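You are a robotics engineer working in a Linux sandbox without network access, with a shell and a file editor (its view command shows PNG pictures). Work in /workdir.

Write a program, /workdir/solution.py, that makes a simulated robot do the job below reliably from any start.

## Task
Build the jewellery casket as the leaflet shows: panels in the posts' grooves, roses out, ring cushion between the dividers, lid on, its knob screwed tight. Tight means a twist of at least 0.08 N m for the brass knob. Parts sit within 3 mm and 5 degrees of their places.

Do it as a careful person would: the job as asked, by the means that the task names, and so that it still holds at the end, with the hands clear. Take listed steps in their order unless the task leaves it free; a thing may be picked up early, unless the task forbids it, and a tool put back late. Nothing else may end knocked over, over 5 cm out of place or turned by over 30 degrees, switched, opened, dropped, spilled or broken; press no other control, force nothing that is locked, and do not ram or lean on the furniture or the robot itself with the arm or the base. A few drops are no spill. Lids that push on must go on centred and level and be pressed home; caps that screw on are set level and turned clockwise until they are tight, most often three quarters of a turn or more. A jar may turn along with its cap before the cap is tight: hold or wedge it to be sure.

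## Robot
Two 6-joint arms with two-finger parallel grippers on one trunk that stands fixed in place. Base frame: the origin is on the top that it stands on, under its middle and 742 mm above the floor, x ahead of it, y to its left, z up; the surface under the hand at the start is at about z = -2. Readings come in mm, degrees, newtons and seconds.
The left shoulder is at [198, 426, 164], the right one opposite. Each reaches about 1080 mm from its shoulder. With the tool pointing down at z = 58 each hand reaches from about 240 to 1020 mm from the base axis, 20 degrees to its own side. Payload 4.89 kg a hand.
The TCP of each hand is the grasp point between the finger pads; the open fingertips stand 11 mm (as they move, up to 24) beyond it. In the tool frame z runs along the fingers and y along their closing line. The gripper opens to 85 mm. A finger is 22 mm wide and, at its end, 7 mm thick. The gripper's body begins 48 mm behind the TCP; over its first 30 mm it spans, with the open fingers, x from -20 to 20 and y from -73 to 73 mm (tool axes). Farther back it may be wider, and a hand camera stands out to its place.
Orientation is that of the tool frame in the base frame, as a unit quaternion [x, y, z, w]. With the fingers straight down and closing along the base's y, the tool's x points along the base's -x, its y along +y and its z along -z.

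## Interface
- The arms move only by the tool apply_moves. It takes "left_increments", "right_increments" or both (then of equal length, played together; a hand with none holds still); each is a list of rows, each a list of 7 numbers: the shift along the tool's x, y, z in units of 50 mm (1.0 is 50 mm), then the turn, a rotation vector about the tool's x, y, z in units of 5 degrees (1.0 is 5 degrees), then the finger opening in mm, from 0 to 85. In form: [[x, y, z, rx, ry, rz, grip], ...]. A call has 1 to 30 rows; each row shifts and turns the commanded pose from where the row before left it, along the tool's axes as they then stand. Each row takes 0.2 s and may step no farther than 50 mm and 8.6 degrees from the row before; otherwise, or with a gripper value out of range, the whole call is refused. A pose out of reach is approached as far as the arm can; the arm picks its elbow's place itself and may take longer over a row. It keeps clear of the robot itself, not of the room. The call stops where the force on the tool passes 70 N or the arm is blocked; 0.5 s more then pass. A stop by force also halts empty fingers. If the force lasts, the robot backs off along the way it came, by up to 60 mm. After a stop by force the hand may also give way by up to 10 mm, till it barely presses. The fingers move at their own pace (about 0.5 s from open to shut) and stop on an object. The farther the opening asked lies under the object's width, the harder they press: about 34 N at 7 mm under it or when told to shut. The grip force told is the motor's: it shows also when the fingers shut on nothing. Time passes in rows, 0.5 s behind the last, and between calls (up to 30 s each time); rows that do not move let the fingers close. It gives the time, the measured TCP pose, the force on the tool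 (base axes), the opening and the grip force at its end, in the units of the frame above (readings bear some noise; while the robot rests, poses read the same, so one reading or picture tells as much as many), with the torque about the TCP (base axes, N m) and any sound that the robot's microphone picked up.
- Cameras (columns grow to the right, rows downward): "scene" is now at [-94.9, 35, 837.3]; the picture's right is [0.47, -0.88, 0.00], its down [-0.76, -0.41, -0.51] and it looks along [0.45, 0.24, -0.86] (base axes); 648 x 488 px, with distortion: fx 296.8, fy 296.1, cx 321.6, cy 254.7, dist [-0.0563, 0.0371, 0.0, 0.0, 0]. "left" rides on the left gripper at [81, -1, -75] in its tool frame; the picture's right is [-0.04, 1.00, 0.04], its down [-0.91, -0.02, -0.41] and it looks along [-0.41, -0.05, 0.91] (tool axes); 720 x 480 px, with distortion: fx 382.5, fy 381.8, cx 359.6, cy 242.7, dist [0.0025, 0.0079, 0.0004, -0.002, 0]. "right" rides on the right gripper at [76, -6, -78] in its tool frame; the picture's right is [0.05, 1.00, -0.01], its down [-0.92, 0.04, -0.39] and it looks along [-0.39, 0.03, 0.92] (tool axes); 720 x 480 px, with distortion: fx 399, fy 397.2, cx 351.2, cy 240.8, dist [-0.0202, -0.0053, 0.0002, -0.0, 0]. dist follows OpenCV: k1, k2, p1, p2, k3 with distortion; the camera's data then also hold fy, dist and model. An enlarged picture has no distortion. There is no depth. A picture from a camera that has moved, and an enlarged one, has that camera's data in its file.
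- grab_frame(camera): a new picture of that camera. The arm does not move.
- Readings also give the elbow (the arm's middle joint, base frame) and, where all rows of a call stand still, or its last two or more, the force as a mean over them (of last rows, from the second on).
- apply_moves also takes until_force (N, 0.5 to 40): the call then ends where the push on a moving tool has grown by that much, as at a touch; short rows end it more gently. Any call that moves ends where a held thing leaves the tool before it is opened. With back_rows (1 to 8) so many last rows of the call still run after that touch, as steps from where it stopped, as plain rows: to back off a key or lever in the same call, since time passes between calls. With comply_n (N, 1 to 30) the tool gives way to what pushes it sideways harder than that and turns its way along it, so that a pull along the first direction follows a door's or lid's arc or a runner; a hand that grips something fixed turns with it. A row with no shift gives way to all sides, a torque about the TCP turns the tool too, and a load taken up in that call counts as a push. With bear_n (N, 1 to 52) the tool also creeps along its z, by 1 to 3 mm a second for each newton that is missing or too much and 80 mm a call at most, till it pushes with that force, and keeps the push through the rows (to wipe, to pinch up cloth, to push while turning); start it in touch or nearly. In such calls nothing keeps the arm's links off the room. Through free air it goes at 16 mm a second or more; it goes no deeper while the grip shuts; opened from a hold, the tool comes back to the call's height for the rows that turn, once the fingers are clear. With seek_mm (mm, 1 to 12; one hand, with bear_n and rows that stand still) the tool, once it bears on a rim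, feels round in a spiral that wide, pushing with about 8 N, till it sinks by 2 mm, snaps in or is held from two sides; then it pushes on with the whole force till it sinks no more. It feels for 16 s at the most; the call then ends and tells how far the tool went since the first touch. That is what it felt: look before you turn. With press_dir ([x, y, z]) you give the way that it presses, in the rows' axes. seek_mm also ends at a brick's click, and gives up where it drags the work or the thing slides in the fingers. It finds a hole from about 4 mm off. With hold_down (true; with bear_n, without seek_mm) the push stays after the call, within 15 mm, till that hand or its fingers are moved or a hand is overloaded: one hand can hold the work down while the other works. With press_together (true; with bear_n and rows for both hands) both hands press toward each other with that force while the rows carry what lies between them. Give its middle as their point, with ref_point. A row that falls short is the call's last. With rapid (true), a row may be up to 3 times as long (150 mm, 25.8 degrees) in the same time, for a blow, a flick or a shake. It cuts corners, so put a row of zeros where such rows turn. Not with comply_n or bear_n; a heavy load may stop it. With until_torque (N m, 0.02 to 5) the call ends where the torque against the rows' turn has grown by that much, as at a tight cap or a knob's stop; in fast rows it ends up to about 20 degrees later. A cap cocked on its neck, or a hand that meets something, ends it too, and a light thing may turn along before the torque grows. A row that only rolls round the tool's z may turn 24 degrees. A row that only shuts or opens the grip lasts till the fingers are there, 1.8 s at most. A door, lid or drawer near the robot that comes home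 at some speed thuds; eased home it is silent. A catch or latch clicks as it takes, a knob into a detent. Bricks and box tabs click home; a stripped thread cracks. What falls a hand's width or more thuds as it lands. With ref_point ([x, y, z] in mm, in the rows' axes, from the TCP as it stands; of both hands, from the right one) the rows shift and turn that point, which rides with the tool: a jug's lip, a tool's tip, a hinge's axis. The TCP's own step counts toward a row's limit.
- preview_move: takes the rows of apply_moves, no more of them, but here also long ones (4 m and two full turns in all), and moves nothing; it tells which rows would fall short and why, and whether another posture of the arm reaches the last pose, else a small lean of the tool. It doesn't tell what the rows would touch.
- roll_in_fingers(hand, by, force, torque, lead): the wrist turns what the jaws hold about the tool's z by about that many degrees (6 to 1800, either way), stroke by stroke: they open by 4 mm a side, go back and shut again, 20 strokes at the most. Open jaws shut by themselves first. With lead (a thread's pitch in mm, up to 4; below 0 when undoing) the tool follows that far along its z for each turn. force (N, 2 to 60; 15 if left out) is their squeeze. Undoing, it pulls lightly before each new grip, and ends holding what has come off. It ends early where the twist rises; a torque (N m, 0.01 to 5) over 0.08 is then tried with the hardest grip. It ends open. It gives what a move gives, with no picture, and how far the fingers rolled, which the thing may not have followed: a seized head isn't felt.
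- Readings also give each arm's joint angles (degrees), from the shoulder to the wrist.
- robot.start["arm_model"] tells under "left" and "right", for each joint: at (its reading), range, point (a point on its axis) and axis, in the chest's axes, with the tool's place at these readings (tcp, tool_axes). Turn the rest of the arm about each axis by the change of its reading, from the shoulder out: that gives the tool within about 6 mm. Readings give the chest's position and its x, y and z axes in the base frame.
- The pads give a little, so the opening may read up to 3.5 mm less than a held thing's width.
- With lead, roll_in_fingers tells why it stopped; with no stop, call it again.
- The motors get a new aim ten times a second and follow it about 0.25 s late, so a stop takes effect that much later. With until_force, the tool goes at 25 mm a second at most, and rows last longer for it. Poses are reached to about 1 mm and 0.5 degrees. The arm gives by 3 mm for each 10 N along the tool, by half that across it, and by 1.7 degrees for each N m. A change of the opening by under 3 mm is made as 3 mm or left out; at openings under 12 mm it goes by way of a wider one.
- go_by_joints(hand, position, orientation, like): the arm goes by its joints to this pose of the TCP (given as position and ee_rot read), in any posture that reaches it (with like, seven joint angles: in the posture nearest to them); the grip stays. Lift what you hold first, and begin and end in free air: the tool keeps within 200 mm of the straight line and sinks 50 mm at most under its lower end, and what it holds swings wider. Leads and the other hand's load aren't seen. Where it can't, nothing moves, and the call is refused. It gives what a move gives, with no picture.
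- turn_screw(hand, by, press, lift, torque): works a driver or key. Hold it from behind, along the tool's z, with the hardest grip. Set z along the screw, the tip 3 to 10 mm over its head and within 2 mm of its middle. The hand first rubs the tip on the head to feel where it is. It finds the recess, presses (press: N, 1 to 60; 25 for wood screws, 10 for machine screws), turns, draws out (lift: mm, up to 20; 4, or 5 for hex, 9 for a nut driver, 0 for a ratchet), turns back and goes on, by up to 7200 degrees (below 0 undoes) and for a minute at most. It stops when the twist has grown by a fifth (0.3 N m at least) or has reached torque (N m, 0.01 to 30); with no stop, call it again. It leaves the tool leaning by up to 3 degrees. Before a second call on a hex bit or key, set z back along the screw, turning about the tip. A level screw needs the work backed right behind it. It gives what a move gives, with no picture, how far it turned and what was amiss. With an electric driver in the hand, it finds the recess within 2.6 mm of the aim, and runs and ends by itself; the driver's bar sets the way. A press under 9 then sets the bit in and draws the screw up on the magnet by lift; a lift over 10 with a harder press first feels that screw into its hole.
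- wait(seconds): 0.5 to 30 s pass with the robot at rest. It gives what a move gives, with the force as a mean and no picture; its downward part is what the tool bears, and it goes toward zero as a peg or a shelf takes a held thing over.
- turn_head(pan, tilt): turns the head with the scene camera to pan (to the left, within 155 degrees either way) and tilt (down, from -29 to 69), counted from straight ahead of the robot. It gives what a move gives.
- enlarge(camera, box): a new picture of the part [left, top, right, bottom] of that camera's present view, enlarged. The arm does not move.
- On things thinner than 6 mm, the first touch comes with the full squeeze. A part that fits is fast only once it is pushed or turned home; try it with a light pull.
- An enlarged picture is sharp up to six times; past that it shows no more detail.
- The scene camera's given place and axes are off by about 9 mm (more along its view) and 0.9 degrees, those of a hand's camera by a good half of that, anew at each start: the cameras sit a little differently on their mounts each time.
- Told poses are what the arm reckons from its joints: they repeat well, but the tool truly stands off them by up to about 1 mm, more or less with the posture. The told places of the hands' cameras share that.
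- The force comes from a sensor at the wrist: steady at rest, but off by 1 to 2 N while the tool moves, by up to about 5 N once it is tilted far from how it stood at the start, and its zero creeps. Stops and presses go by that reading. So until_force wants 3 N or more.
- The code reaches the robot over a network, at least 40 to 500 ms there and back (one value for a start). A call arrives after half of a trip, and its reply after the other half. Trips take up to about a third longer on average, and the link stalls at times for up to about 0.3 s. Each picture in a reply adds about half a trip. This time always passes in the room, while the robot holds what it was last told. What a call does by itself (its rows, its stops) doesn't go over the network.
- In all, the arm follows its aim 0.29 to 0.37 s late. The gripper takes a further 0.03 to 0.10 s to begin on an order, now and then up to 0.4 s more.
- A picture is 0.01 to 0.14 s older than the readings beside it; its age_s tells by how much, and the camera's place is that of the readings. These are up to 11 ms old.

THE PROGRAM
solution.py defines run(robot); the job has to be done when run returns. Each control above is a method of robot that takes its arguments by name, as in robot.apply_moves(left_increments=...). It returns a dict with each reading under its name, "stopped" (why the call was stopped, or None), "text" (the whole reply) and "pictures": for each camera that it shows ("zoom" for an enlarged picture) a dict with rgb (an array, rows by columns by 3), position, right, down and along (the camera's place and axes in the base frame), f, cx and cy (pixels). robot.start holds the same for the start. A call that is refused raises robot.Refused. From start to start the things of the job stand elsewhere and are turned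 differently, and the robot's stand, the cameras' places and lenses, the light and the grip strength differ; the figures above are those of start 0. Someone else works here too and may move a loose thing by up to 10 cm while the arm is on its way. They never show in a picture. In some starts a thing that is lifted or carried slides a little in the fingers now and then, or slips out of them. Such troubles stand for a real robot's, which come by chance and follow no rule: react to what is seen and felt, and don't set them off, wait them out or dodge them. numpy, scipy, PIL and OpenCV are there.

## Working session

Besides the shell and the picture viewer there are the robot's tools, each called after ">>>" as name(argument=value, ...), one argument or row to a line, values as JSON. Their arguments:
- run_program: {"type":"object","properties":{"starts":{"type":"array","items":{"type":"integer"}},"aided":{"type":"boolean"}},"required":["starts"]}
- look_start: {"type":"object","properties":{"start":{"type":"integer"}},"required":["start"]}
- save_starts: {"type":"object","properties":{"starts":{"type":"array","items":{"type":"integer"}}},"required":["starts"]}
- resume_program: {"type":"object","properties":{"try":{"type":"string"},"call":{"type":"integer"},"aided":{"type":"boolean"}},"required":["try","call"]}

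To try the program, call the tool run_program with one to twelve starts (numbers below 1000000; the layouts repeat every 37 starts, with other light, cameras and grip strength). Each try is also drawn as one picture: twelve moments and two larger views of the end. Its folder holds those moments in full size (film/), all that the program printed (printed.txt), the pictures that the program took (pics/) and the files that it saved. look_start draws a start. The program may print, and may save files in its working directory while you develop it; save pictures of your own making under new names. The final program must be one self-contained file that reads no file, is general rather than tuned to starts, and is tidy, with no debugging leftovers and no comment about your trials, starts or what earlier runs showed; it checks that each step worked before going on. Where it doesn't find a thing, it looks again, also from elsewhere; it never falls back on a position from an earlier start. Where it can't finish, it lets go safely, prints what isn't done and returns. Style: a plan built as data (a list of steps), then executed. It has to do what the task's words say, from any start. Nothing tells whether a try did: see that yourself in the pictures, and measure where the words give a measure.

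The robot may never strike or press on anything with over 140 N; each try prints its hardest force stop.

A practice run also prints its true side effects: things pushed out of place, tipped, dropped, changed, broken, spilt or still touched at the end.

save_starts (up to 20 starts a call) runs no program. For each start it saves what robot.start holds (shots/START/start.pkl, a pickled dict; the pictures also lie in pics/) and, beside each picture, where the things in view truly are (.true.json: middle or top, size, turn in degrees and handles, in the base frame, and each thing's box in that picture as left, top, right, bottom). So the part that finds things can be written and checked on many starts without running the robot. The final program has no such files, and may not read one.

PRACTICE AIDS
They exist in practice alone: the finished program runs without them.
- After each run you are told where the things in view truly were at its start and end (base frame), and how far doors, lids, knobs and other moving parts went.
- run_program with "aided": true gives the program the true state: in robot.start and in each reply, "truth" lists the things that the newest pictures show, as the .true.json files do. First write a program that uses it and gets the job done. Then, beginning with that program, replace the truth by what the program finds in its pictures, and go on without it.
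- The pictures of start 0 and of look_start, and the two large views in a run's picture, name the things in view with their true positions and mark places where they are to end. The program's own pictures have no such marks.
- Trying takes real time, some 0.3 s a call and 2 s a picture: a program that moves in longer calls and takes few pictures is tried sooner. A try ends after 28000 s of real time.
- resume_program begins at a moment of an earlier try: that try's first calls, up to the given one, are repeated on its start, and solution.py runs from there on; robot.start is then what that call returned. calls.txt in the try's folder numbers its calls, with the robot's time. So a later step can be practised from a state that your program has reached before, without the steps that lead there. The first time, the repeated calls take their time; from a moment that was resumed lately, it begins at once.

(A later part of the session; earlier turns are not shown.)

```bash
cd /workdir && cat src/70_builder.py
```

```text
# ---------------------------------------------------------------------------- the work

OVERVIEWS = ((30, 30, 135), (30, 30, 180), (0, -80, 100), (130, 130, 135), (150, -100, 160))
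CALIBRATION_VIEWS = (    # yaw, pitch and roll of the tool, distance, and the aim point on the lid
    (0, 0, 0, 290, 0, 0), (0, 12, 0, 300, -115, 0), (0, 12, 0, 300, 90, -50), (0, 0, 0, 190, 0, 0),
    (0, 24, 0, 230, 0, 0), (0, -15, 0, 240, 0, 0), (0, 10, 22, 235, 0, 0), (0, 10, -22, 235, 0, 0),
    (-60, 0, 0, 225, 0, 0), (-120, 0, 0, 250, 0, 0), (60, 0, 0, 225, 0, 0), (120, 0, 0, 250, 0, 0))
SURVEY_VIEWS = (    # places over the board from which the camera looks straight down
    [(220, y) for y in (60, -40, -130)] + [(80, y) for y in (-130, -40, 60)]
    + [(-80, y) for y in (60, -40, -150)] + [(-225, y) for y in range(-160, 91, 50)])
PECKS = 14
TIGHT, PITCH, STROKE = 0.14, 0.8, 260    # the knob's torque in N m, its thread, and one spell of turning
MEETING = np.array([480.0, 0.0, 300.0])    # where one hand passes a part to the other
SLIDE = 8.0    # how far a part may have slid out of the fingers unseen


class Builder:
    """Does the plan's steps with the left arm; the right one only helps to stand up fallen parts."""

    def __init__(self, robot):
        self.robot = robot
        self.left, self.right = Arm(robot, "left"), Arm(robot, "right")
        self.arm = self.left    # the arm at work
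        self.troubles = 0
        self.bench = None
        self.held = None    # the part in the fingers
        self.hold = None    # its pose in the tool's frame
        self.grasp = None   # how it was taken
        self.origin = None  # where it was taken from

    # -- moving about

    def way_to(self, goal):
        """A path up, across and down to the goal, as low as is safe; None if there is none."""
        arm, bench = self.arm, self.bench
        points = hand_points(round(max(arm.opening, arm.asked)))
        if self.held:
            skin = self.held.at(self.hold).hull().skin(8)
            points = np.vstack([points, skin, skin + SLIDE * Z])
        obstacles = [part.hull() for part in bench.parts(self.held)] + bench.fittings + bench.surroundings if bench else []
        step, twist = (20.0, 4.0) if self.held else (40.0, 8.0)
        for height in max(arm.aim[2, 3], goal[2, 3]) + np.arange(0, 200, 15):
            start, end = (raised(pose, height - pose[2, 3]) for pose in (arm.aim, goal))
            if all(clearance(carry(pose, points), obstacles) > 9 for pose in [start] + arm.arc(start, end, 14.0, 7.0)):
                path = line(arm.aim, start, step) + arm.arc(start, end, step, twist) + line(end, goal, step)
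                if arm.can_follow(path):
                    return path
        return None

    def travel(self, goal):
        if not (path := self.way_to(goal)):
            raise Trouble("the hand finds no free way")
        self.arm.fly(path)

    def look_at(self, point, yaw, distance, pitch=0.0, roll=0.0):
        """A picture of the point from about this side and distance."""
        arm = self.arm
        tool = pointing_down((0, 0, 0), yaw) @ turn(Y, pitch) @ turn(X, roll)
        outward = unit(np.cross(Z, point - arm.shoulder))
        obstacles = self.bench.boxes() + self.bench.surroundings if self.bench else []
        for farther, lean, swing in itertools.product((0, 50, 100), (0, 10, 20), (0, 25, -25)):
            leaning = turn(outward, lean) @ turn(Z, swing) @ tool
            pose = shift(*point - carry(leaning @ arm.lens.mount, Z * (distance + farther))) @ leaning
            free = arm.reaches(pose) and clearance(carry(pose, hand_points(round(arm.asked))), obstacles) > 12
            if free and (path := self.way_to(pose)):
                arm.fly(path)
                return arm.look()
        raise Trouble("the camera cannot be brought there")

    def close_up(self, view, part):
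        return self.arm.zoom(view, part.hull().grown(3.0).corners())

    # -- getting to know the bench

    def park_right_arm(self):
        self.arm = self.left
        self.right.park()

    def find_bench(self):
        """Finds the work board and the plinth on it, unless they are known."""
        if self.bench:
            return
        board, lid = self.overview()
        self.bench = Bench(board, lid.shape.scale)
        self.bench.loose = [lid]
        try:
            lid = self.calibrate_camera(lid)
            board = self.locate_plinth(raised(board, (lid.pose - board)[2, 3] - LID_REST + 2), lid.shape.scale)
        finally:
            self.bench = None
        self.bench = Bench(board, lid.shape.scale)

    def overview(self):
        """Roughly, the plinth's pose and the lid, seen from high above where the head faces."""
        arm, head = self.arm, self.robot.start["pictures"]["scene"]
        gaze = np.array(head["position"]) - np.multiply(head["along"], head["position"][2] / head["along"][2])
        arm.asked, scale = 0.0, 0.97
        for x, y, yaw in np.roll(OVERVIEWS, -self.troubles, 0):
            middle = find_board(self.look_at(gaze + (x, y, 0), yaw, 560, pitch=24))
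            if middle is None:
                continue
            if carry(inverse(middle), arm.shoulder)[1] > 0:
                middle = middle @ turn(Z, 180)
            views = [self.look_at(carry(middle, (x, 130, 0)), heading(-middle[:3, 1]), 480, 24) for x in (0, 120)]
            plinth = find_plinth(Chart(middle, (380, 330), 2.0), views, scale)
            if plinth is None:
                continue
            known = Part("plinth", shape_of("plinth", scale), plinth).boxes()
            lid = find_lid(Chart(raised(plinth, LID_REST), (820, 480), 3.0), views, scale, known)
            if lid is not None:
                log("board", P(plinth), P(lid))  #DEV
                return plinth, Part("lid", shape_of("lid", scale), lid)
        raise Trouble("the plinth and the lid are not to be seen")

    def calibrate_camera(self, lid):
        """Finds the camera's true place on the hand from the lid's inlay; gives the lid in its true size."""
        board, sightings = self.bench.board, []
        for yaw, pitch, roll, distance, x, y in CALIBRATION_VIEWS:
            view = self.look_at(lid.top + board[:3, :2] @ (x, y), self.bench.front + yaw, distance, pitch, roll)
            if sighting := sight_inlay(lid, view):
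                sightings.append(sighting)
        if len(sightings) < len(CALIBRATION_VIEWS) - 2 - self.troubles:
            raise Trouble("the lid's inlay was lost from view")
        correction, pose, scale, errors = calibrate(lid, sightings)
        log("calibration", six_of(correction), P(pose), scale, errors)  #DEV
        if errors.max() > 1.0:
            raise Trouble("the pictures of the lid do not agree")
        self.arm.lens.correction = correction
        return Part("lid", shape_of("lid", scale), pose)

    def locate_plinth(self, near, scale):
        views = [self.look_at(carry(near, DECK * Z), self.bench.front + yaw, 250, 10) for yaw in (70, 0, -70)]
        plinth = Part("plinth", shape_of("plinth", scale), find_plinth(Chart(near, (340, 300)), views, scale))
        if plinth.pose is None:
            raise Trouble("the plinth was lost from view")
        fits = [fit_edges(plinth.at(raised(plinth.pose, z)), views, (), (4, 4, 6, 0.02, 0.02, 3), (3.0, 1.5, 0.8, 0.4))
                for z in (-3, 0, 3)]
        fit = max(fits)
        log("plinth", P(fit.pose), [round(f.score, 2) for f in fits], fit.worst, fit.pose[2, 3] - near[2, 3])  #DEV
        if fit.score < 0.4:
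            raise Trouble("the plinth cannot be measured")
        return fit.pose

    def survey(self):
        """Looks the whole board over: first for the parts where they were, then for the missing ones."""
        bench, self.arm.asked = self.bench, 0.0
        aside = (0, 20, -20)[self.troubles % 3]
        views = [self.look_at(carry(bench.board, (x + aside, y + aside, 0)), bench.front, 280, 24)
                 for x, y in SURVEY_VIEWS]
        checkpoint(self, "survey", views)  #DEV
        bench.update(views)
        log("survey", [part.kind for part in bench.loose])  #DEV

    def measure(self, part, views, slack, windows=(2.5, 1.2, 0.6, 0.3), least=0.35):
        """The part's pose by these views."""
        fit = fit_edges(part, views, self.bench.boxes(part), slack, windows)
        log("measure", part.kind, "%.2f %.2f" % (fit.score, fit.worst), six_of(inverse(part.pose) @ fit.pose), P(fit.pose))  #DEV
        if fit.worst < least and fit.score < least + 0.3:
            raise Trouble(f"the {part.kind} is not where it was thought to be")
        return fit.pose

    # -- taking and leaving

    def reach_for(self, part, tool):
        if self.arm.feel(tool, 4.0, 2.5) and apart(self.arm.pose, tool)[0] > 2:
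            raise Trouble(f"the fingers met something on their way to the {part.kind}")

    def pick(self, part, grasp):
        arm = self.arm
        arm.asked, self.grasp = max(60.0, grasp.opening), grasp
        tool = part.pose @ grasp.pose
        yaw = heading(tool[:3, 0]) + (90 if arm.roll(tool) > 0 else -90)
        views = [self.close_up(self.look_at(part.middle, yaw, 200), part)]
        self.travel(backed(tool, 60))
        views.append(self.close_up(arm.look(), part))
        standing = part.tilt < 1.5 and abs(part.pose[2, 3] - self.bench.board[2, 3]) < 2
        if standing:
            part.pose = frame([*part.pose[:2, 3], self.bench.board[2, 3]], Z, part.pose[:3, 0])
        slack = (4, 4, 0.1, 0.1, 0.1, 8) if standing else ANY_WAY
        part.pose = self.measure(part, views, slack, least=0.1)
        part.pose = self.measure(part, views[1:], np.minimum(slack, 0.4), (0.8, 0.4, 0.3))
        tool = part.pose @ grasp.pose
        arm.asked = grasp.opening
        arm.glide(backed(tool, 40), 10.0)
        arm.settle(backed(tool, 32), lambda pose: length((pose - backed(tool, 32))[:2, 3]) / 0.7)
        self.reach_for(part, tool)
        if not arm.clasp(grasp.width):
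            raise Trouble(f"the fingers did not close on the {part.kind}")
        squared = six_of(inverse(arm.pose) @ tool) * (1, 0, 1, 0, 1, 0)
        self.origin = part.pose
        self.held, self.hold = part, motion(squared) @ inverse(grasp.pose)
        if arm.feel(raised(arm.pose, 16), 5.0, 1.5):
            self.work_loose()

    def work_loose(self):
        """Frees the held part from a holder in which it is wedged, by rocking it under a light pull."""
        arm, part = self.arm, self.held
        askew = wrapped(4 * heading((inverse(self.bench.board) @ part.pose)[:3, 0])) / 4
        if part.kind == "post" and not part.fallen and abs(askew) < 15:
            arm.twist(part.middle, -askew, 0.25)
            if not arm.feel(raised(arm.pose, 16), 5.0, 1.5):
                return
        rocking = [self.hold @ turn((1.5, 2.0, 0), side) @ inverse(self.hold) for side in (1, 1, 0, -1, -1, 0)]
        for _ in range(16):
            pull = raised(arm.pose, 2.8)
            arm.follow([pull @ rock for rock in 2 * rocking] + [pull] * 2)
            log("rocked", (arm.pose @ self.hold - self.origin)[:3, 3], arm.force)  #DEV
            if not arm.feel(raised(arm.pose, 16), 5.0, 1.5):
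                raise Trouble(f"the {part.kind} was wedged and has to be gripped anew")
        self.let_go()
        raise Trouble(f"the {part.kind} is stuck")

    def check_hold(self, slack, windows):
        """Measures how the part lies in the fingers."""
        part, view = self.held, self.arm.look()
        part.pose = trued(view.tool @ self.hold)
        views = [view if part.kind == "lid" else self.close_up(view, part)]
        part.pose = self.measure(part, views, slack, windows, 0.5 if part.kind in BOARDS + ("post",) else 0.2)
        self.hold = trued(inverse(view.tool) @ part.pose)
        log("hold", six_of(self.hold @ self.grasp.pose))  #DEV

    def set_down(self, goal):
        arm, tool = self.arm, goal @ inverse(self.hold)
        self.travel(raised(tool, 25))
        if not arm.feel(raised(tool, 10), 4.0, 2.5) and not arm.feel(raised(tool, -8), 3.5, 0.7):
            raise Trouble(f"nothing bears the {self.held.kind}")
        self.held.pose = goal
        self.let_go()

    def put_aside(self, move):
        """Puts a part on a free spot of the board, where it can be gripped anew."""
        log("ASIDE", move.part.kind, P(move.part.pose), "pitch", move.grasp.pitch, "cost %.1f" % move.cost, P(move.goal))  #DEV
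        self.pick(move.part, move.grasp)
        self.set_down(move.goal)

    def hand_over(self, part, grasp):
        """Holds a part that lay flat upright in the air, where the right hand takes it from above
        and stands it on the board. Tells whether there is a way to do so with this grasp."""
        giver, taker, bench = self.left, self.right, self.bench
        outward = heading(MEETING - giver.shoulder) - heading(grasp.pose[:3, 2])
        shown = part.at(shift(*MEETING) @ turn(Z, outward))
        hand = [box.grown(1.0).moved(shown.pose @ grasp.pose) for box in HAND_BOXES + finger_boxes(grasp.opening)]
        move = best_of(taker, bench.moves_aside(taker, shown, bench.picks(taker, shown, hand)))
        if not move or not giver.reaches(shown.pose @ grasp.pose):
            return False
        log("HAND OVER", part.kind, P(part.pose), six_of(grasp.pose), six_of(move.grasp.pose), P(move.goal))  #DEV
        self.pick(part, grasp)
        self.travel(shown.pose @ inverse(self.hold))
        tool, taker.asked = shown.pose @ move.grasp.pose, move.grasp.opening
        taker.fly(taker.arc(taker.aim, raised(tool, 100), 40.0, 8.0))
        taker.glide(raised(tool, 35), 10.0)
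        if taker.feel(tool, 4.0, 2.5) or not taker.clasp(move.grasp.width):
            taker.grip(move.grasp.opening)
            taker.park()
            raise Trouble(f"the right hand did not get the {part.kind}")
        giver.grip(grasp.opening)
        self.arm, self.grasp, self.hold, self.origin = taker, move.grasp, inverse(move.grasp.pose), move.goal
        giver.glide(giver.aim @ shift(z=-60), 10.0)
        giver.park()
        self.set_down(move.goal)
        self.park_right_arm()
        return True

    def rescue(self, part):
        """Stands a fallen part up, or lays it out for that; tells whether there is a way to."""
        arm, bench = self.arm, self.bench
        checkpoint(self, "rescue " + part.kind)  #DEV
        grasps = bench.picks(arm, part)
        move = best_of(arm, bench.moves_aside(arm, part, grasps))
        if grasps and not move and part.kind not in ("post", "knob"):
            arm.park()
            return any(self.hand_over(part, grasp) for grasp in grasps[:8] if arm.can_reach(part.pose @ grasp.pose))
        if move := move or bench.lay_out(arm, part, grasps):
            self.put_aside(move)
        return bool(move)

    def stand_up(self):
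        """Stands up the parts that lie or lean, the uppermost first, as far as there is room to."""
        bench = self.bench
        for _ in bench.seats:
            fallen = sorted((part for part in bench.loose if part.fallen), key=lambda part: -part.middle[2])
            if not (part := next(filter(self.rescue, fallen), None)):
                return
            bench.forget(part)
            self.survey()

    def let_go(self):
        arm = self.arm
        arm.grip(max(self.grasp.width + 9, arm.opening))
        log("opened", arm.opening, arm.force)  #DEV
        self.held = self.grasp = None
        arm.rise(45, 8.0)

    # -- putting in

    def sight_seat(self, move):
        """Measures the seat's guides with the hand turned as it will be with the part."""
        arm, bench, part = self.arm, self.bench, move.part
        guides = list(dict.fromkeys(guide for _, _, guide, _ in bench.contacts(move)))
        views = {guide: [] for guide in guides}
        tool = raised(move.goal @ move.grasp.pose, 110 if part.kind == "lid" else JOINTS[part.kind].above)
        arm.asked = WIDE_OPEN
        for back in (0, 70):
            self.travel(shift(*-back * unit(tool[:2, 0])) @ tool)
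            view = arm.look()
            for guide in guides:
                if guide is bench.plinth:
                    views[guide] += [view, self.close_up(view, part.at(move.goal))]
                elif len(outline(guide, view, bench.boxes(guide))[0]) > 25:
                    views[guide].append(self.close_up(view, guide) if guide.kind == "post" else view)
        if bench.plinth in guides:
            bench.move_casket(self.measure(bench.plinth, views.pop(bench.plinth), LEVEL, (1.5, 0.8, 0.4), 0.25))
        for guide in filter(views.get, views):
            guide.pose = self.measure(guide, views[guide], SEATED, (1.5, 0.8, 0.4, 0.3), 0.25)
        move.goal = bench.fitting_pose(move)

    def aim_part(self, pose):
        """Brings the held part to rest closely over the spot of this pose."""
        part = self.held
        corners = np.c_[SQUARE * part.size[:2] / 2, np.zeros(4)]
        tolerance = np.maximum(0.55 * np.array(JOINTS[part.kind].play), 0.25)

        def miss(tool):
            return np.abs((carry(inverse(pose) @ tool @ self.hold, corners) - corners)[:, :2] / tolerance).max()

        self.arm.settle(pose @ inverse(self.hold), miss)

    def gauge(self, pose):
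        """Stands the held part on the flat at this pose, to feel how far it has slid in the fingers."""
        arm, tool = self.arm, pose @ inverse(self.hold)
        arm.glide(raised(tool, 15), 5.0)
        if not arm.feel(raised(tool, -4), 3.0, 0.7):
            raise Trouble(f"nothing bears the {self.held.kind}")
        slid = (arm.pose - tool)[2, 3] + 0.5
        log("gauge", slid)  #DEV
        if slid > 1.2 or self.held.kind == "knob":
            self.hold = inverse(tool) @ raised(pose, -slid)
        arm.rise(12, 6.0)

    def enter(self, goal):
        """Pecks at the seat's mouth till the part's foot is in; gives the goal as it was felt."""
        arm, part = self.arm, self.held
        joint, span = JOINTS[part.kind], part.size[0]
        entry = joint.entry * self.bench.scale
        ends = {"long panel": (1, -1), "short panel": (1, -1), "divider": (1,)}.get(part.kind, (0,))
        mouths = [Mouth(joint.play) for _ in ends]
        for _ in range(PECKS):
            first, last = mouths[0].best(), mouths[-1].best()
            felt = goal @ shift(*(first + last) / 2) @ turn(Z, np.degrees((first - last)[1] / span))
            tipped = raised(felt, entry) @ turn(Y, np.degrees(joint.lead / span))
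            self.aim_part(raised(tipped, joint.lead / 2 + 2.5))
            unloaded = arm.force[2]
            deep = raised(tipped, ends[-1] * joint.lead / 2 - 3.2) @ inverse(self.hold)
            stopped = arm.feel(deep, joint.touch, 0.4)
            if not stopped and arm.force[2] - unloaded > 1.8 and joint.lead:
                raise Trouble(f"the {part.kind} has turned in the fingers")
            feet = carry(inverse(raised(goal, entry)) @ arm.pose @ self.hold, np.outer(ends, X) * span / 2)
            log("PECK", first, last, stopped, *feet)  #DEV
            for mouth, foot in zip(mouths, feet):
                entered = foot[2] < (-1.6 if part.kind == "knob" else -2.0) or not stopped
                mouth.learn(foot[:2], entered)
                if not entered:
                    break
            else:
                return felt
            arm.feel(raised(tipped, joint.lead / 2 + 2.5) @ inverse(self.hold), 10.0, 2.5)
        raise Trouble(f"the {part.kind} does not find its seat")

    def sink(self, pose, step):
        """Lowers the held part to this pose, past slight catches."""
        for force in (3.0, 3.5, 4.5, 6.0):
            if not self.arm.feel(pose @ inverse(self.hold), force, step):
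                return
        raise Trouble(f"the {self.held.kind} jams on its way down")

    def insert(self, move):
        arm, part = self.arm, move.part
        joint = JOINTS[part.kind]
        entry = joint.entry * self.bench.scale
        self.travel(raised(move.goal @ inverse(self.hold), joint.above))
        if part.kind in ("cushion", "lid"):
            self.check_hold((1, 1, 3, 0.4, 0.4, 0.5), (4.0, 2.0, 1.0, 0.5, 0.3))
        if joint.above > entry + 30:
            self.aim_part(raised(move.goal, joint.above))
            self.sink(raised(move.goal, entry + 15), 1.5)
        if part.kind not in ("cushion", "lid"):
            self.gauge(raised(move.goal, entry) @ shift(y=-4.5))
            slack = (1.5, 0.3, 0.05, 0.03, 0.05, 0.03) if part.kind in BOARDS else (1, 1, 0.1, 0.4, 0.4, 0.5)
            self.check_hold(slack, (1.5, 0.8, 0.4, 0.3))
        goal = part.pose = self.enter(move.goal)
        if part.kind == "knob":
            return
        if part.kind == "cushion":
            return self.sink(raised(goal, 9.5), 1.2)
        if part.kind in PANELS:
            self.sink(raised(goal, entry - 14), 1.0)
        if entry > 10:
            self.sink(raised(goal, 4), 2.0)
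        for force in (5.0, 7.0, 9.0):
            arm.feel(raised(goal, -4) @ inverse(self.hold), force, 0.8)
            left = (arm.pose @ self.hold - goal)[2, 3]
            log("home? left %.2f" % left, arm.opening)  #DEV
            if left < 2.0:
                return
        raise Trouble(f"the {part.kind} does not go home")

    def press_home(self, part, force):
        """Presses on the middle of the part with the shut fingers."""
        arm = self.arm
        arm.grip(0)
        tool = frame(part.top + Z * tip_reach(0), -Z, arm.pose[:3, 0])
        home = self.bench.place_in(self.bench.seat_under(part), part.pose)
        self.travel(raised(tool, 35))
        arm.glide(raised(tool, 16), 10.0)
        arm.feel(raised(tool, (home - part.pose)[2, 3] - 3), force, 1.0)
        part.pose = raised(part.pose, (arm.pose - tool)[2, 3])
        log("pressed, left %.2f" % (arm.pose - tool)[2, 3])  #DEV
        arm.rise(45, 8.0)

    def look_over(self, part):
        """Measures the part from both sides where it has been left."""
        self.arm.asked = WIDE_OPEN
        yaw = heading(self.arm.pose[:3, 0])
        views, close_ups = [], []
        for roll in (20, -20):
            views.append(self.look_at(part.middle, yaw, 210, 5, roll))
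            close_ups.append(self.close_up(views[-1], part))
        part.pose = self.measure(part, close_ups, (3, 3, 1, 2, 1, 4), least=0.3)
        if part.kind not in ("lid", "knob"):
            self.bench.track(views, [self.bench.plinth.pose], (2.0, 1.0, 0.5))

    def install(self, kind):
        """Fills all the seats of this kind."""
        arm, bench = self.arm, self.bench
        while bench.free_seats(kind):
            checkpoint(self, kind)  #DEV
            parts = [part for part in bench.loose if part.kind == kind and not part.fallen]
            if not parts:
                raise Trouble(f"no {kind} stands ready")
            if part := next(filter(bench.seat_under, parts), None):
                self.travel(raised(arm.neutral(part.top, -Z), 70))
                self.look_over(part)
                if not bench.book(part):
                    self.press_home(part, 8.0)
                    self.look_over(part)
                if bench.book(part):
                    continue
            move = bench.plan(arm, [part] if part else parts)
            log("MOVE", kind, P(move.part.pose), "pitch", move.grasp.pitch, "cost %.1f" % move.cost, P(move.goal), bool(move.seat))  #DEV
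            if not move.seat:
                self.put_aside(move)
                continue
            self.sight_seat(move)
            self.pick(move.part, move.grasp)
            self.insert(move)
            if kind == "knob":
                move.part.pose, self.held = arm.pose @ self.hold, None
                arm.screw(STROKE, TIGHT, PITCH)
            self.let_go()
            if kind == "cushion":
                self.press_home(move.part, 4.0)
            self.look_over(move.part)
            if not bench.book(move.part):
                raise Trouble(f"the {kind} does not sit right")

    def tighten(self):
        """Screws the knob down, a few strokes at a time, and proves the torque by a slow last turn."""
        arm, (lid, knob) = self.arm, self.bench.placed("lid", "knob")
        self.grasp = next(grasps_of(knob))
        tool = arm.neutral(carry(knob.pose, self.grasp.pose[:3, 3]), -Z)
        gap = knob.pose[2, 3] - lid.top[2]
        arm.asked = self.grasp.opening
        self.travel(raised(tool, 45))
        for turns in np.arange(0, 12, STROKE / 360):
            self.reach_for(knob, raised(tool, -min(turns * PITCH, gap)))
            if arm.screw(STROKE, TIGHT, PITCH):
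                break
        tight = arm.clasp(self.grasp.width) and arm.twist(arm.pose[:3, 3], -40, TIGHT)
        self.let_go()
        knob.pose = raised(knob.pose, -gap)
        self.look_over(knob)
        log("knob gap", gap, knob.pose[2, 3] - lid.top[2])  #DEV
        if not tight or knob.pose[2, 3] > lid.top[2] + 2:
            raise Trouble("the knob does not come tight")

    def free_hand(self):
        """Puts down what the hand still holds, and lifts the hand clear."""
        arm, bench, part = self.arm, self.bench, self.held
        if part and arm.clasp(self.grasp.width):
            try:
                caught = arm.feel(raised(arm.pose, JOINTS[part.kind].above), 6.0, 2.5)
                part.pose = arm.pose @ self.hold
                if not caught:
                    move = best_of(arm, bench.moves_aside(arm, part, [self.grasp]))
                    self.set_down(move.goal if move else self.origin)
            except Trouble:
                arm.feel(raised(arm.pose, bench.board[2, 3] - arm.pose[2, 3]), 3.0, 2.0)
        if self.grasp:
            self.let_go()

    def withdraw(self):
        self.travel(self.arm.neutral(self.bench.middle[:3, 3] + 300 * Z, -Z))

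    def give_up(self):
        for action in (self.free_hand, self.withdraw) if self.bench else ():
            try:
                action()
            except (Trouble, self.robot.Refused) as trouble:
                print(f"letting go: {trouble}")


PLAN = [
    ("free the hand", Builder.free_hand),
    ("park the right arm", Builder.park_right_arm),
    ("find the work board", Builder.find_bench),
    ("find the parts", Builder.survey),
    ("stand up what lies", Builder.stand_up),
    ("stand the posts in the plinth", Builder.install, "post"),
    ("slide the long panels into the grooves, roses out", Builder.install, "long panel"),
    ("slide the short panels into the grooves, roses out", Builder.install, "short panel"),
    ("stand the dividers in the lining", Builder.install, "divider"),
    ("lay the ring cushion between the dividers", Builder.install, "cushion"),
    ("put the lid on", Builder.install, "lid"),
    ("start the knob on its stud", Builder.install, "knob"),
    ("screw the knob tight", Builder.tighten),
    ("take the hand clear", Builder.withdraw),
]
TRIES = 8


def run(robot):
    """Goes through the plan; after a trouble it begins anew, and what is done is passed over."""
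    robot = Recorder(robot)  #DEV
    builder, tries, number = Builder(robot), [0] * len(PLAN), 0
    while number < len(PLAN):
        name, action, *arguments = PLAN[number]
        if skipped(builder, number, name): number += 1; continue  #DEV
        try:
            action(builder, *arguments)
            number += 1
        except (Trouble, robot.Refused) as trouble:
            log("TROUBLE", trouble)  #DEV
            print(f"{name}: {trouble}")
            builder.troubles += 1
            tries[number] += 1
            if tries[number] == TRIES:
                builder.give_up()
                print("Not done:", "; ".join(step[0] for step in PLAN[number:-1]))
                return
            number = 0
    print("The casket is built.")
```

```bash
cd /workdir && cat src/50_arm.py
```

```text
# ---------------------------------------------------------------------------- the arm

WRIST, SIDE_STEP, KNUCKLE = 242.0, 134.0, 100.0    # links from the TCP back to the forearm
WIDE_OPEN = 85.0
REST = {"left": (380, 180, 256), "right": (400, 0, 256)}    # where a hand waits, from its shoulder


def line(start, goal, step, twist=7.0):
    """Evenly spaced poses after start, up to goal."""
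    six = six_of(inverse(start) @ goal)
    count = int(np.ceil(max(length(six[:3]) / step, length(six[3:]) / twist, 1e-6)))
    return [start @ motion(six * n / count) for n in range(1, count + 1)]


def backed(tool, height):
    """The tool moved up by about this much without its fingers sweeping what lies between them."""
    return shift(*height * unit(Z - tool[2, 1] * tool[:3, 1])) @ tool


class Arm:
    """One arm with its camera. aim is the pose that the robot was last told to take."""

    def __init__(self, robot, side):
        start = robot.start
        self.robot, self.side = robot, side
        self.handedness = 1 if side == "left" else -1
        self.shoulder = np.add(start["arm_model"][side]["point"][0], start["chest position"])
        self.read(start)
        self.aim, self.asked = self.pose, min(self.opening, WIDE_OPEN)
        told = View(start["pictures"][side], None, self.opening).told
        self.lens = Lens(inverse(self.pose) @ told, np.eye(4))

    def read(self, reply):
        self.pose = shift(*reply[self.side + "_position"])
        self.pose[:3, :3] = Rotation.from_quat(reply[self.side + "_ee_rot"]).as_matrix()
        self.force = np.array(reply[self.side + "_ft_force"], float)
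        self.moment = np.array(reply[self.side + "_moment"], float)
        self.opening = float(reply[self.side + "_gripper_width"])
        self.stopped = reply["stopped"]

    def neutral(self, position, direction):
        """The tool pose that points this way with the last joint in the middle of its range."""
        wrist = position - WRIST * unit(direction) - self.shoulder
        aside = np.degrees(np.arcsin(min(1.0, SIDE_STEP / length(wrist[:2]))))
        across = turn(Z, heading(wrist) + self.handedness * aside)[:3, 1]
        return frame(position, direction, np.cross(across, direction))

    def roll(self, pose):
        return heading((inverse(self.neutral(pose[:3, 3], pose[:3, 2])) @ pose)[:3, 0])

    def reaches(self, pose):
        wrist = carry(pose, -WRIST * Z) - self.shoulder
        knuckle = wrist + KNUCKLE * self.neutral(pose[:3, 3], pose[:3, 2])[:3, 0]
        camera = carry(pose, (95, 0, -85)) - self.shoulder
        return (length(wrist[:2]) > 215 and 135 < length(knuckle) < 790 and (knuckle + self.shoulder)[2] > 125
                and abs(self.roll(pose)) < 168 and length([*camera[:2], max(camera[2], 0)]) > 150)

    def arc(self, start, goal, step, twist):
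        """Poses from start to goal that swing round the shoulder and keep the last joint in range."""
        ends = []
        for pose in (start, goal):
            x, y, z = pose[:3, 3] - self.shoulder
            ends.append(np.r_[heading((x, y)), np.hypot(x, y), z, self.roll(pose), pose[:3, 2]])
        fine = [self.neutral(self.shoulder + carry(turn(Z, swing), (radius, 0, z)), way) @ turn(Z, roll)
                for swing, radius, z, roll, *way in np.linspace(*ends, 241)]
        efforts = [max(np.divide(apart(a, b), (step, twist))) for a, b in zip(fine[::8], fine[8::8])]
        total = np.r_[0, np.cumsum(efforts)]
        marks = np.linspace(0, total[-1], int(total[-1]) + 2)[1:-1]
        return [fine[round(8 * np.interp(mark, total, range(len(total))))] for mark in marks] + [goal]

    def rows(self, poses):
        steps = [six_of(inverse(a) @ b) for a, b in zip([self.aim] + poses, poses)]
        return [[*map(float, six / (50, 50, 50, 5, 5, 5)), float(self.asked)] for six in steps]

    def can_follow(self, poses):
        some = poses[::-(len(poses) // 30 + 1)][::-1]
        text = self.robot.preview_move(**{self.side + "_increments": self.rows(some)})["text"]
        if "every row is in reach" not in text: log("preview", P(poses[-1]), text[:400])  #DEV
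        return "every row is in reach" in text

    def can_reach(self, pose):
        """Whether the robot itself finds that the hand can come down to this pose, and a little past it."""
        start, end = (raised(each, 250 - each[2, 3]) for each in (self.aim, pose))
        past = shift(*3 * unit(self.shoulder[:2] - pose[:2, 3]), -4) @ pose
        return self.can_follow([start] + self.arc(start, end, 100.0, 25.0) + line(end, past, 40.0))

    def follow(self, poses, **guard):
        """Moves through the poses; tells whether the guard (until_force or until_torque) ended it."""
        poses = [pose for a, b in zip([self.aim] + poses, poses) for pose in line(a, b, 49.0, 8.5)]
        for first in range(0, len(poses), 30):
            some = poses[first:first + 30]
            self.read(self.robot.apply_moves(**{self.side + "_increments": self.rows(some)}, **guard))
            self.aim = self.pose if self.stopped else trued(some[-1])
            if self.stopped and guard and "asked" in self.stopped:
                return True
            if self.stopped:
                raise Trouble("the arm stopped: " + self.stopped)
        return False

    def is_at(self, goal):
        distance, angle = apart(self.pose, goal)
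        return distance < 4 and angle < 2

    def fly(self, poses):
        """Moves through free air and comes to rest."""
        goal = poses[-1]
        for _ in range(2):
            self.follow(poses + [goal] * 2)
            if self.is_at(goal):
                self.aim = goal @ motion(six_of(inverse(goal) @ self.pose) / 2)
                return
            log("SHORT", six_of(inverse(goal) @ self.pose))  #DEV
            self.aim, poses = self.pose, line(self.pose, goal, 10.0)
            if len(poses) > 2:
                break
        raise Trouble("the hand fell short of its aim")

    def glide(self, goal, step=25.0):
        self.fly(line(self.aim, goal, step))

    def rise(self, height, step=15.0):
        self.glide(raised(self.aim, height), step)

    def park(self):
        """Goes up as far as it can, and over to its resting place."""
        rest = self.neutral(self.shoulder + REST[self.side], -Z)
        for height in (rest[2, 3], 320, 240):
            above = raised(self.aim, height - self.aim[2, 3])
            path = line(self.aim, above, 40.0) + self.arc(above, rest, 40.0, 8.0)
            if self.can_follow(path):
                return self.fly(path)
        raise Trouble(f"the {self.side} hand finds no way back")

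    def feel(self, goal, force, step):
        """Moves toward the goal; tells whether this much force stopped it on the way."""
        self.aim = self.pose
        start = self.pose  #DEV
        touched = self.follow(line(self.aim, goal, step, step / 2), until_force=force)
        self.aim = self.pose
        log("feel %.1f of %.1f" % (start[2, 3] - self.pose[2, 3], start[2, 3] - goal[2, 3]), touched, force, self.force, self.moment @ self.pose[:3, :3], six_of(inverse(goal) @ self.pose)[[0, 1, 4, 5]])  #DEV
        if not touched and not self.is_at(goal):
            raise Trouble("the hand fell short of its aim")
        return touched

    def twist(self, pivot, degrees, torque):
        """Turns about the upright line through the pivot; tells whether this much torque stopped it."""
        self.aim = self.pose
        steps = np.linspace(0, degrees, int(abs(degrees)) + 2)[1:]
        start = self.pose  #DEV
        stopped = self.follow([twisted(self.pose, pivot, step) for step in steps], until_torque=torque)
        log("twist %.1f of %.1f" % (apart(start, self.pose)[1], degrees), stopped, self.force, self.moment)  #DEV
        return stopped

    def screw(self, degrees, torque, lead):
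        """Turns what lies between the fingers clockwise; tells whether this much torque stopped it."""
        self.read(self.robot.roll_in_fingers(hand=self.side, by=degrees, torque=torque, lead=lead))
        log("screw", six_of(inverse(self.aim) @ self.pose), self.force, self.opening)  #DEV
        self.aim, self.asked = self.pose, min(self.opening, WIDE_OPEN)
        if self.stopped and "asked" not in self.stopped:
            raise Trouble("the turning stopped: " + self.stopped)
        return bool(self.stopped)

    def settle(self, goal, miss):
        """Comes to rest at the goal so closely that miss(pose) is below one, if it can.

        The joints stick in small moves, so each try is a hop that stirs them all."""
        neutral = self.neutral(goal[:3, 3], goal[:3, 2])
        hop = shift(z=8) @ neutral @ motion((0, 0, 0, 1.0, 0, 1.8)) @ inverse(neutral)
        for tries in range(1, 12):
            self.follow([hop @ goal] * 2 + [goal] * 2)
            self.aim = goal @ motion(six_of(inverse(goal) @ self.pose) / min(tries + 0.5, 4))
            if miss(self.pose) < 0.9 + tries / 15:
                break
        log("settle", tries, "%.2f" % miss(self.pose), six_of(inverse(goal) @ self.pose))  #DEV

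    def grip(self, opening):
        self.asked = float(np.clip(opening, 0, WIDE_OPEN))
        self.follow([self.aim] * 3)

    def clasp(self, width):
        """Closes the fingers; tells whether they hold a thing of this width."""
        self.grip(width - 9)
        log("gripped", self.opening, self.force)  #DEV
        return max(width - 5.0, 2.0) < self.opening < width + 2.0

    def look(self):
        picture = self.robot.grab_frame(camera=self.side)["pictures"][self.side]
        return View(picture, self.lens, self.opening)

    def zoom(self, view, points):
        """An enlarged picture of these points in the present view."""
        pixels = np.clip(view.project(points), 0, view.size)
        low, high = pixels.min(0) - 12, pixels.max(0) + 12
        half = np.clip(((high - low) / view.size).max(), 1 / 6, 1) * view.size / 2
        middle = np.clip((low + high) / 2, half, view.size - half)
        box = [int(round(edge)) for edge in (*(middle - half), *(middle + half))]
        return View(self.robot.enlarge(camera=self.side, box=box)["pictures"]["zoom"], self.lens, self.opening)
```

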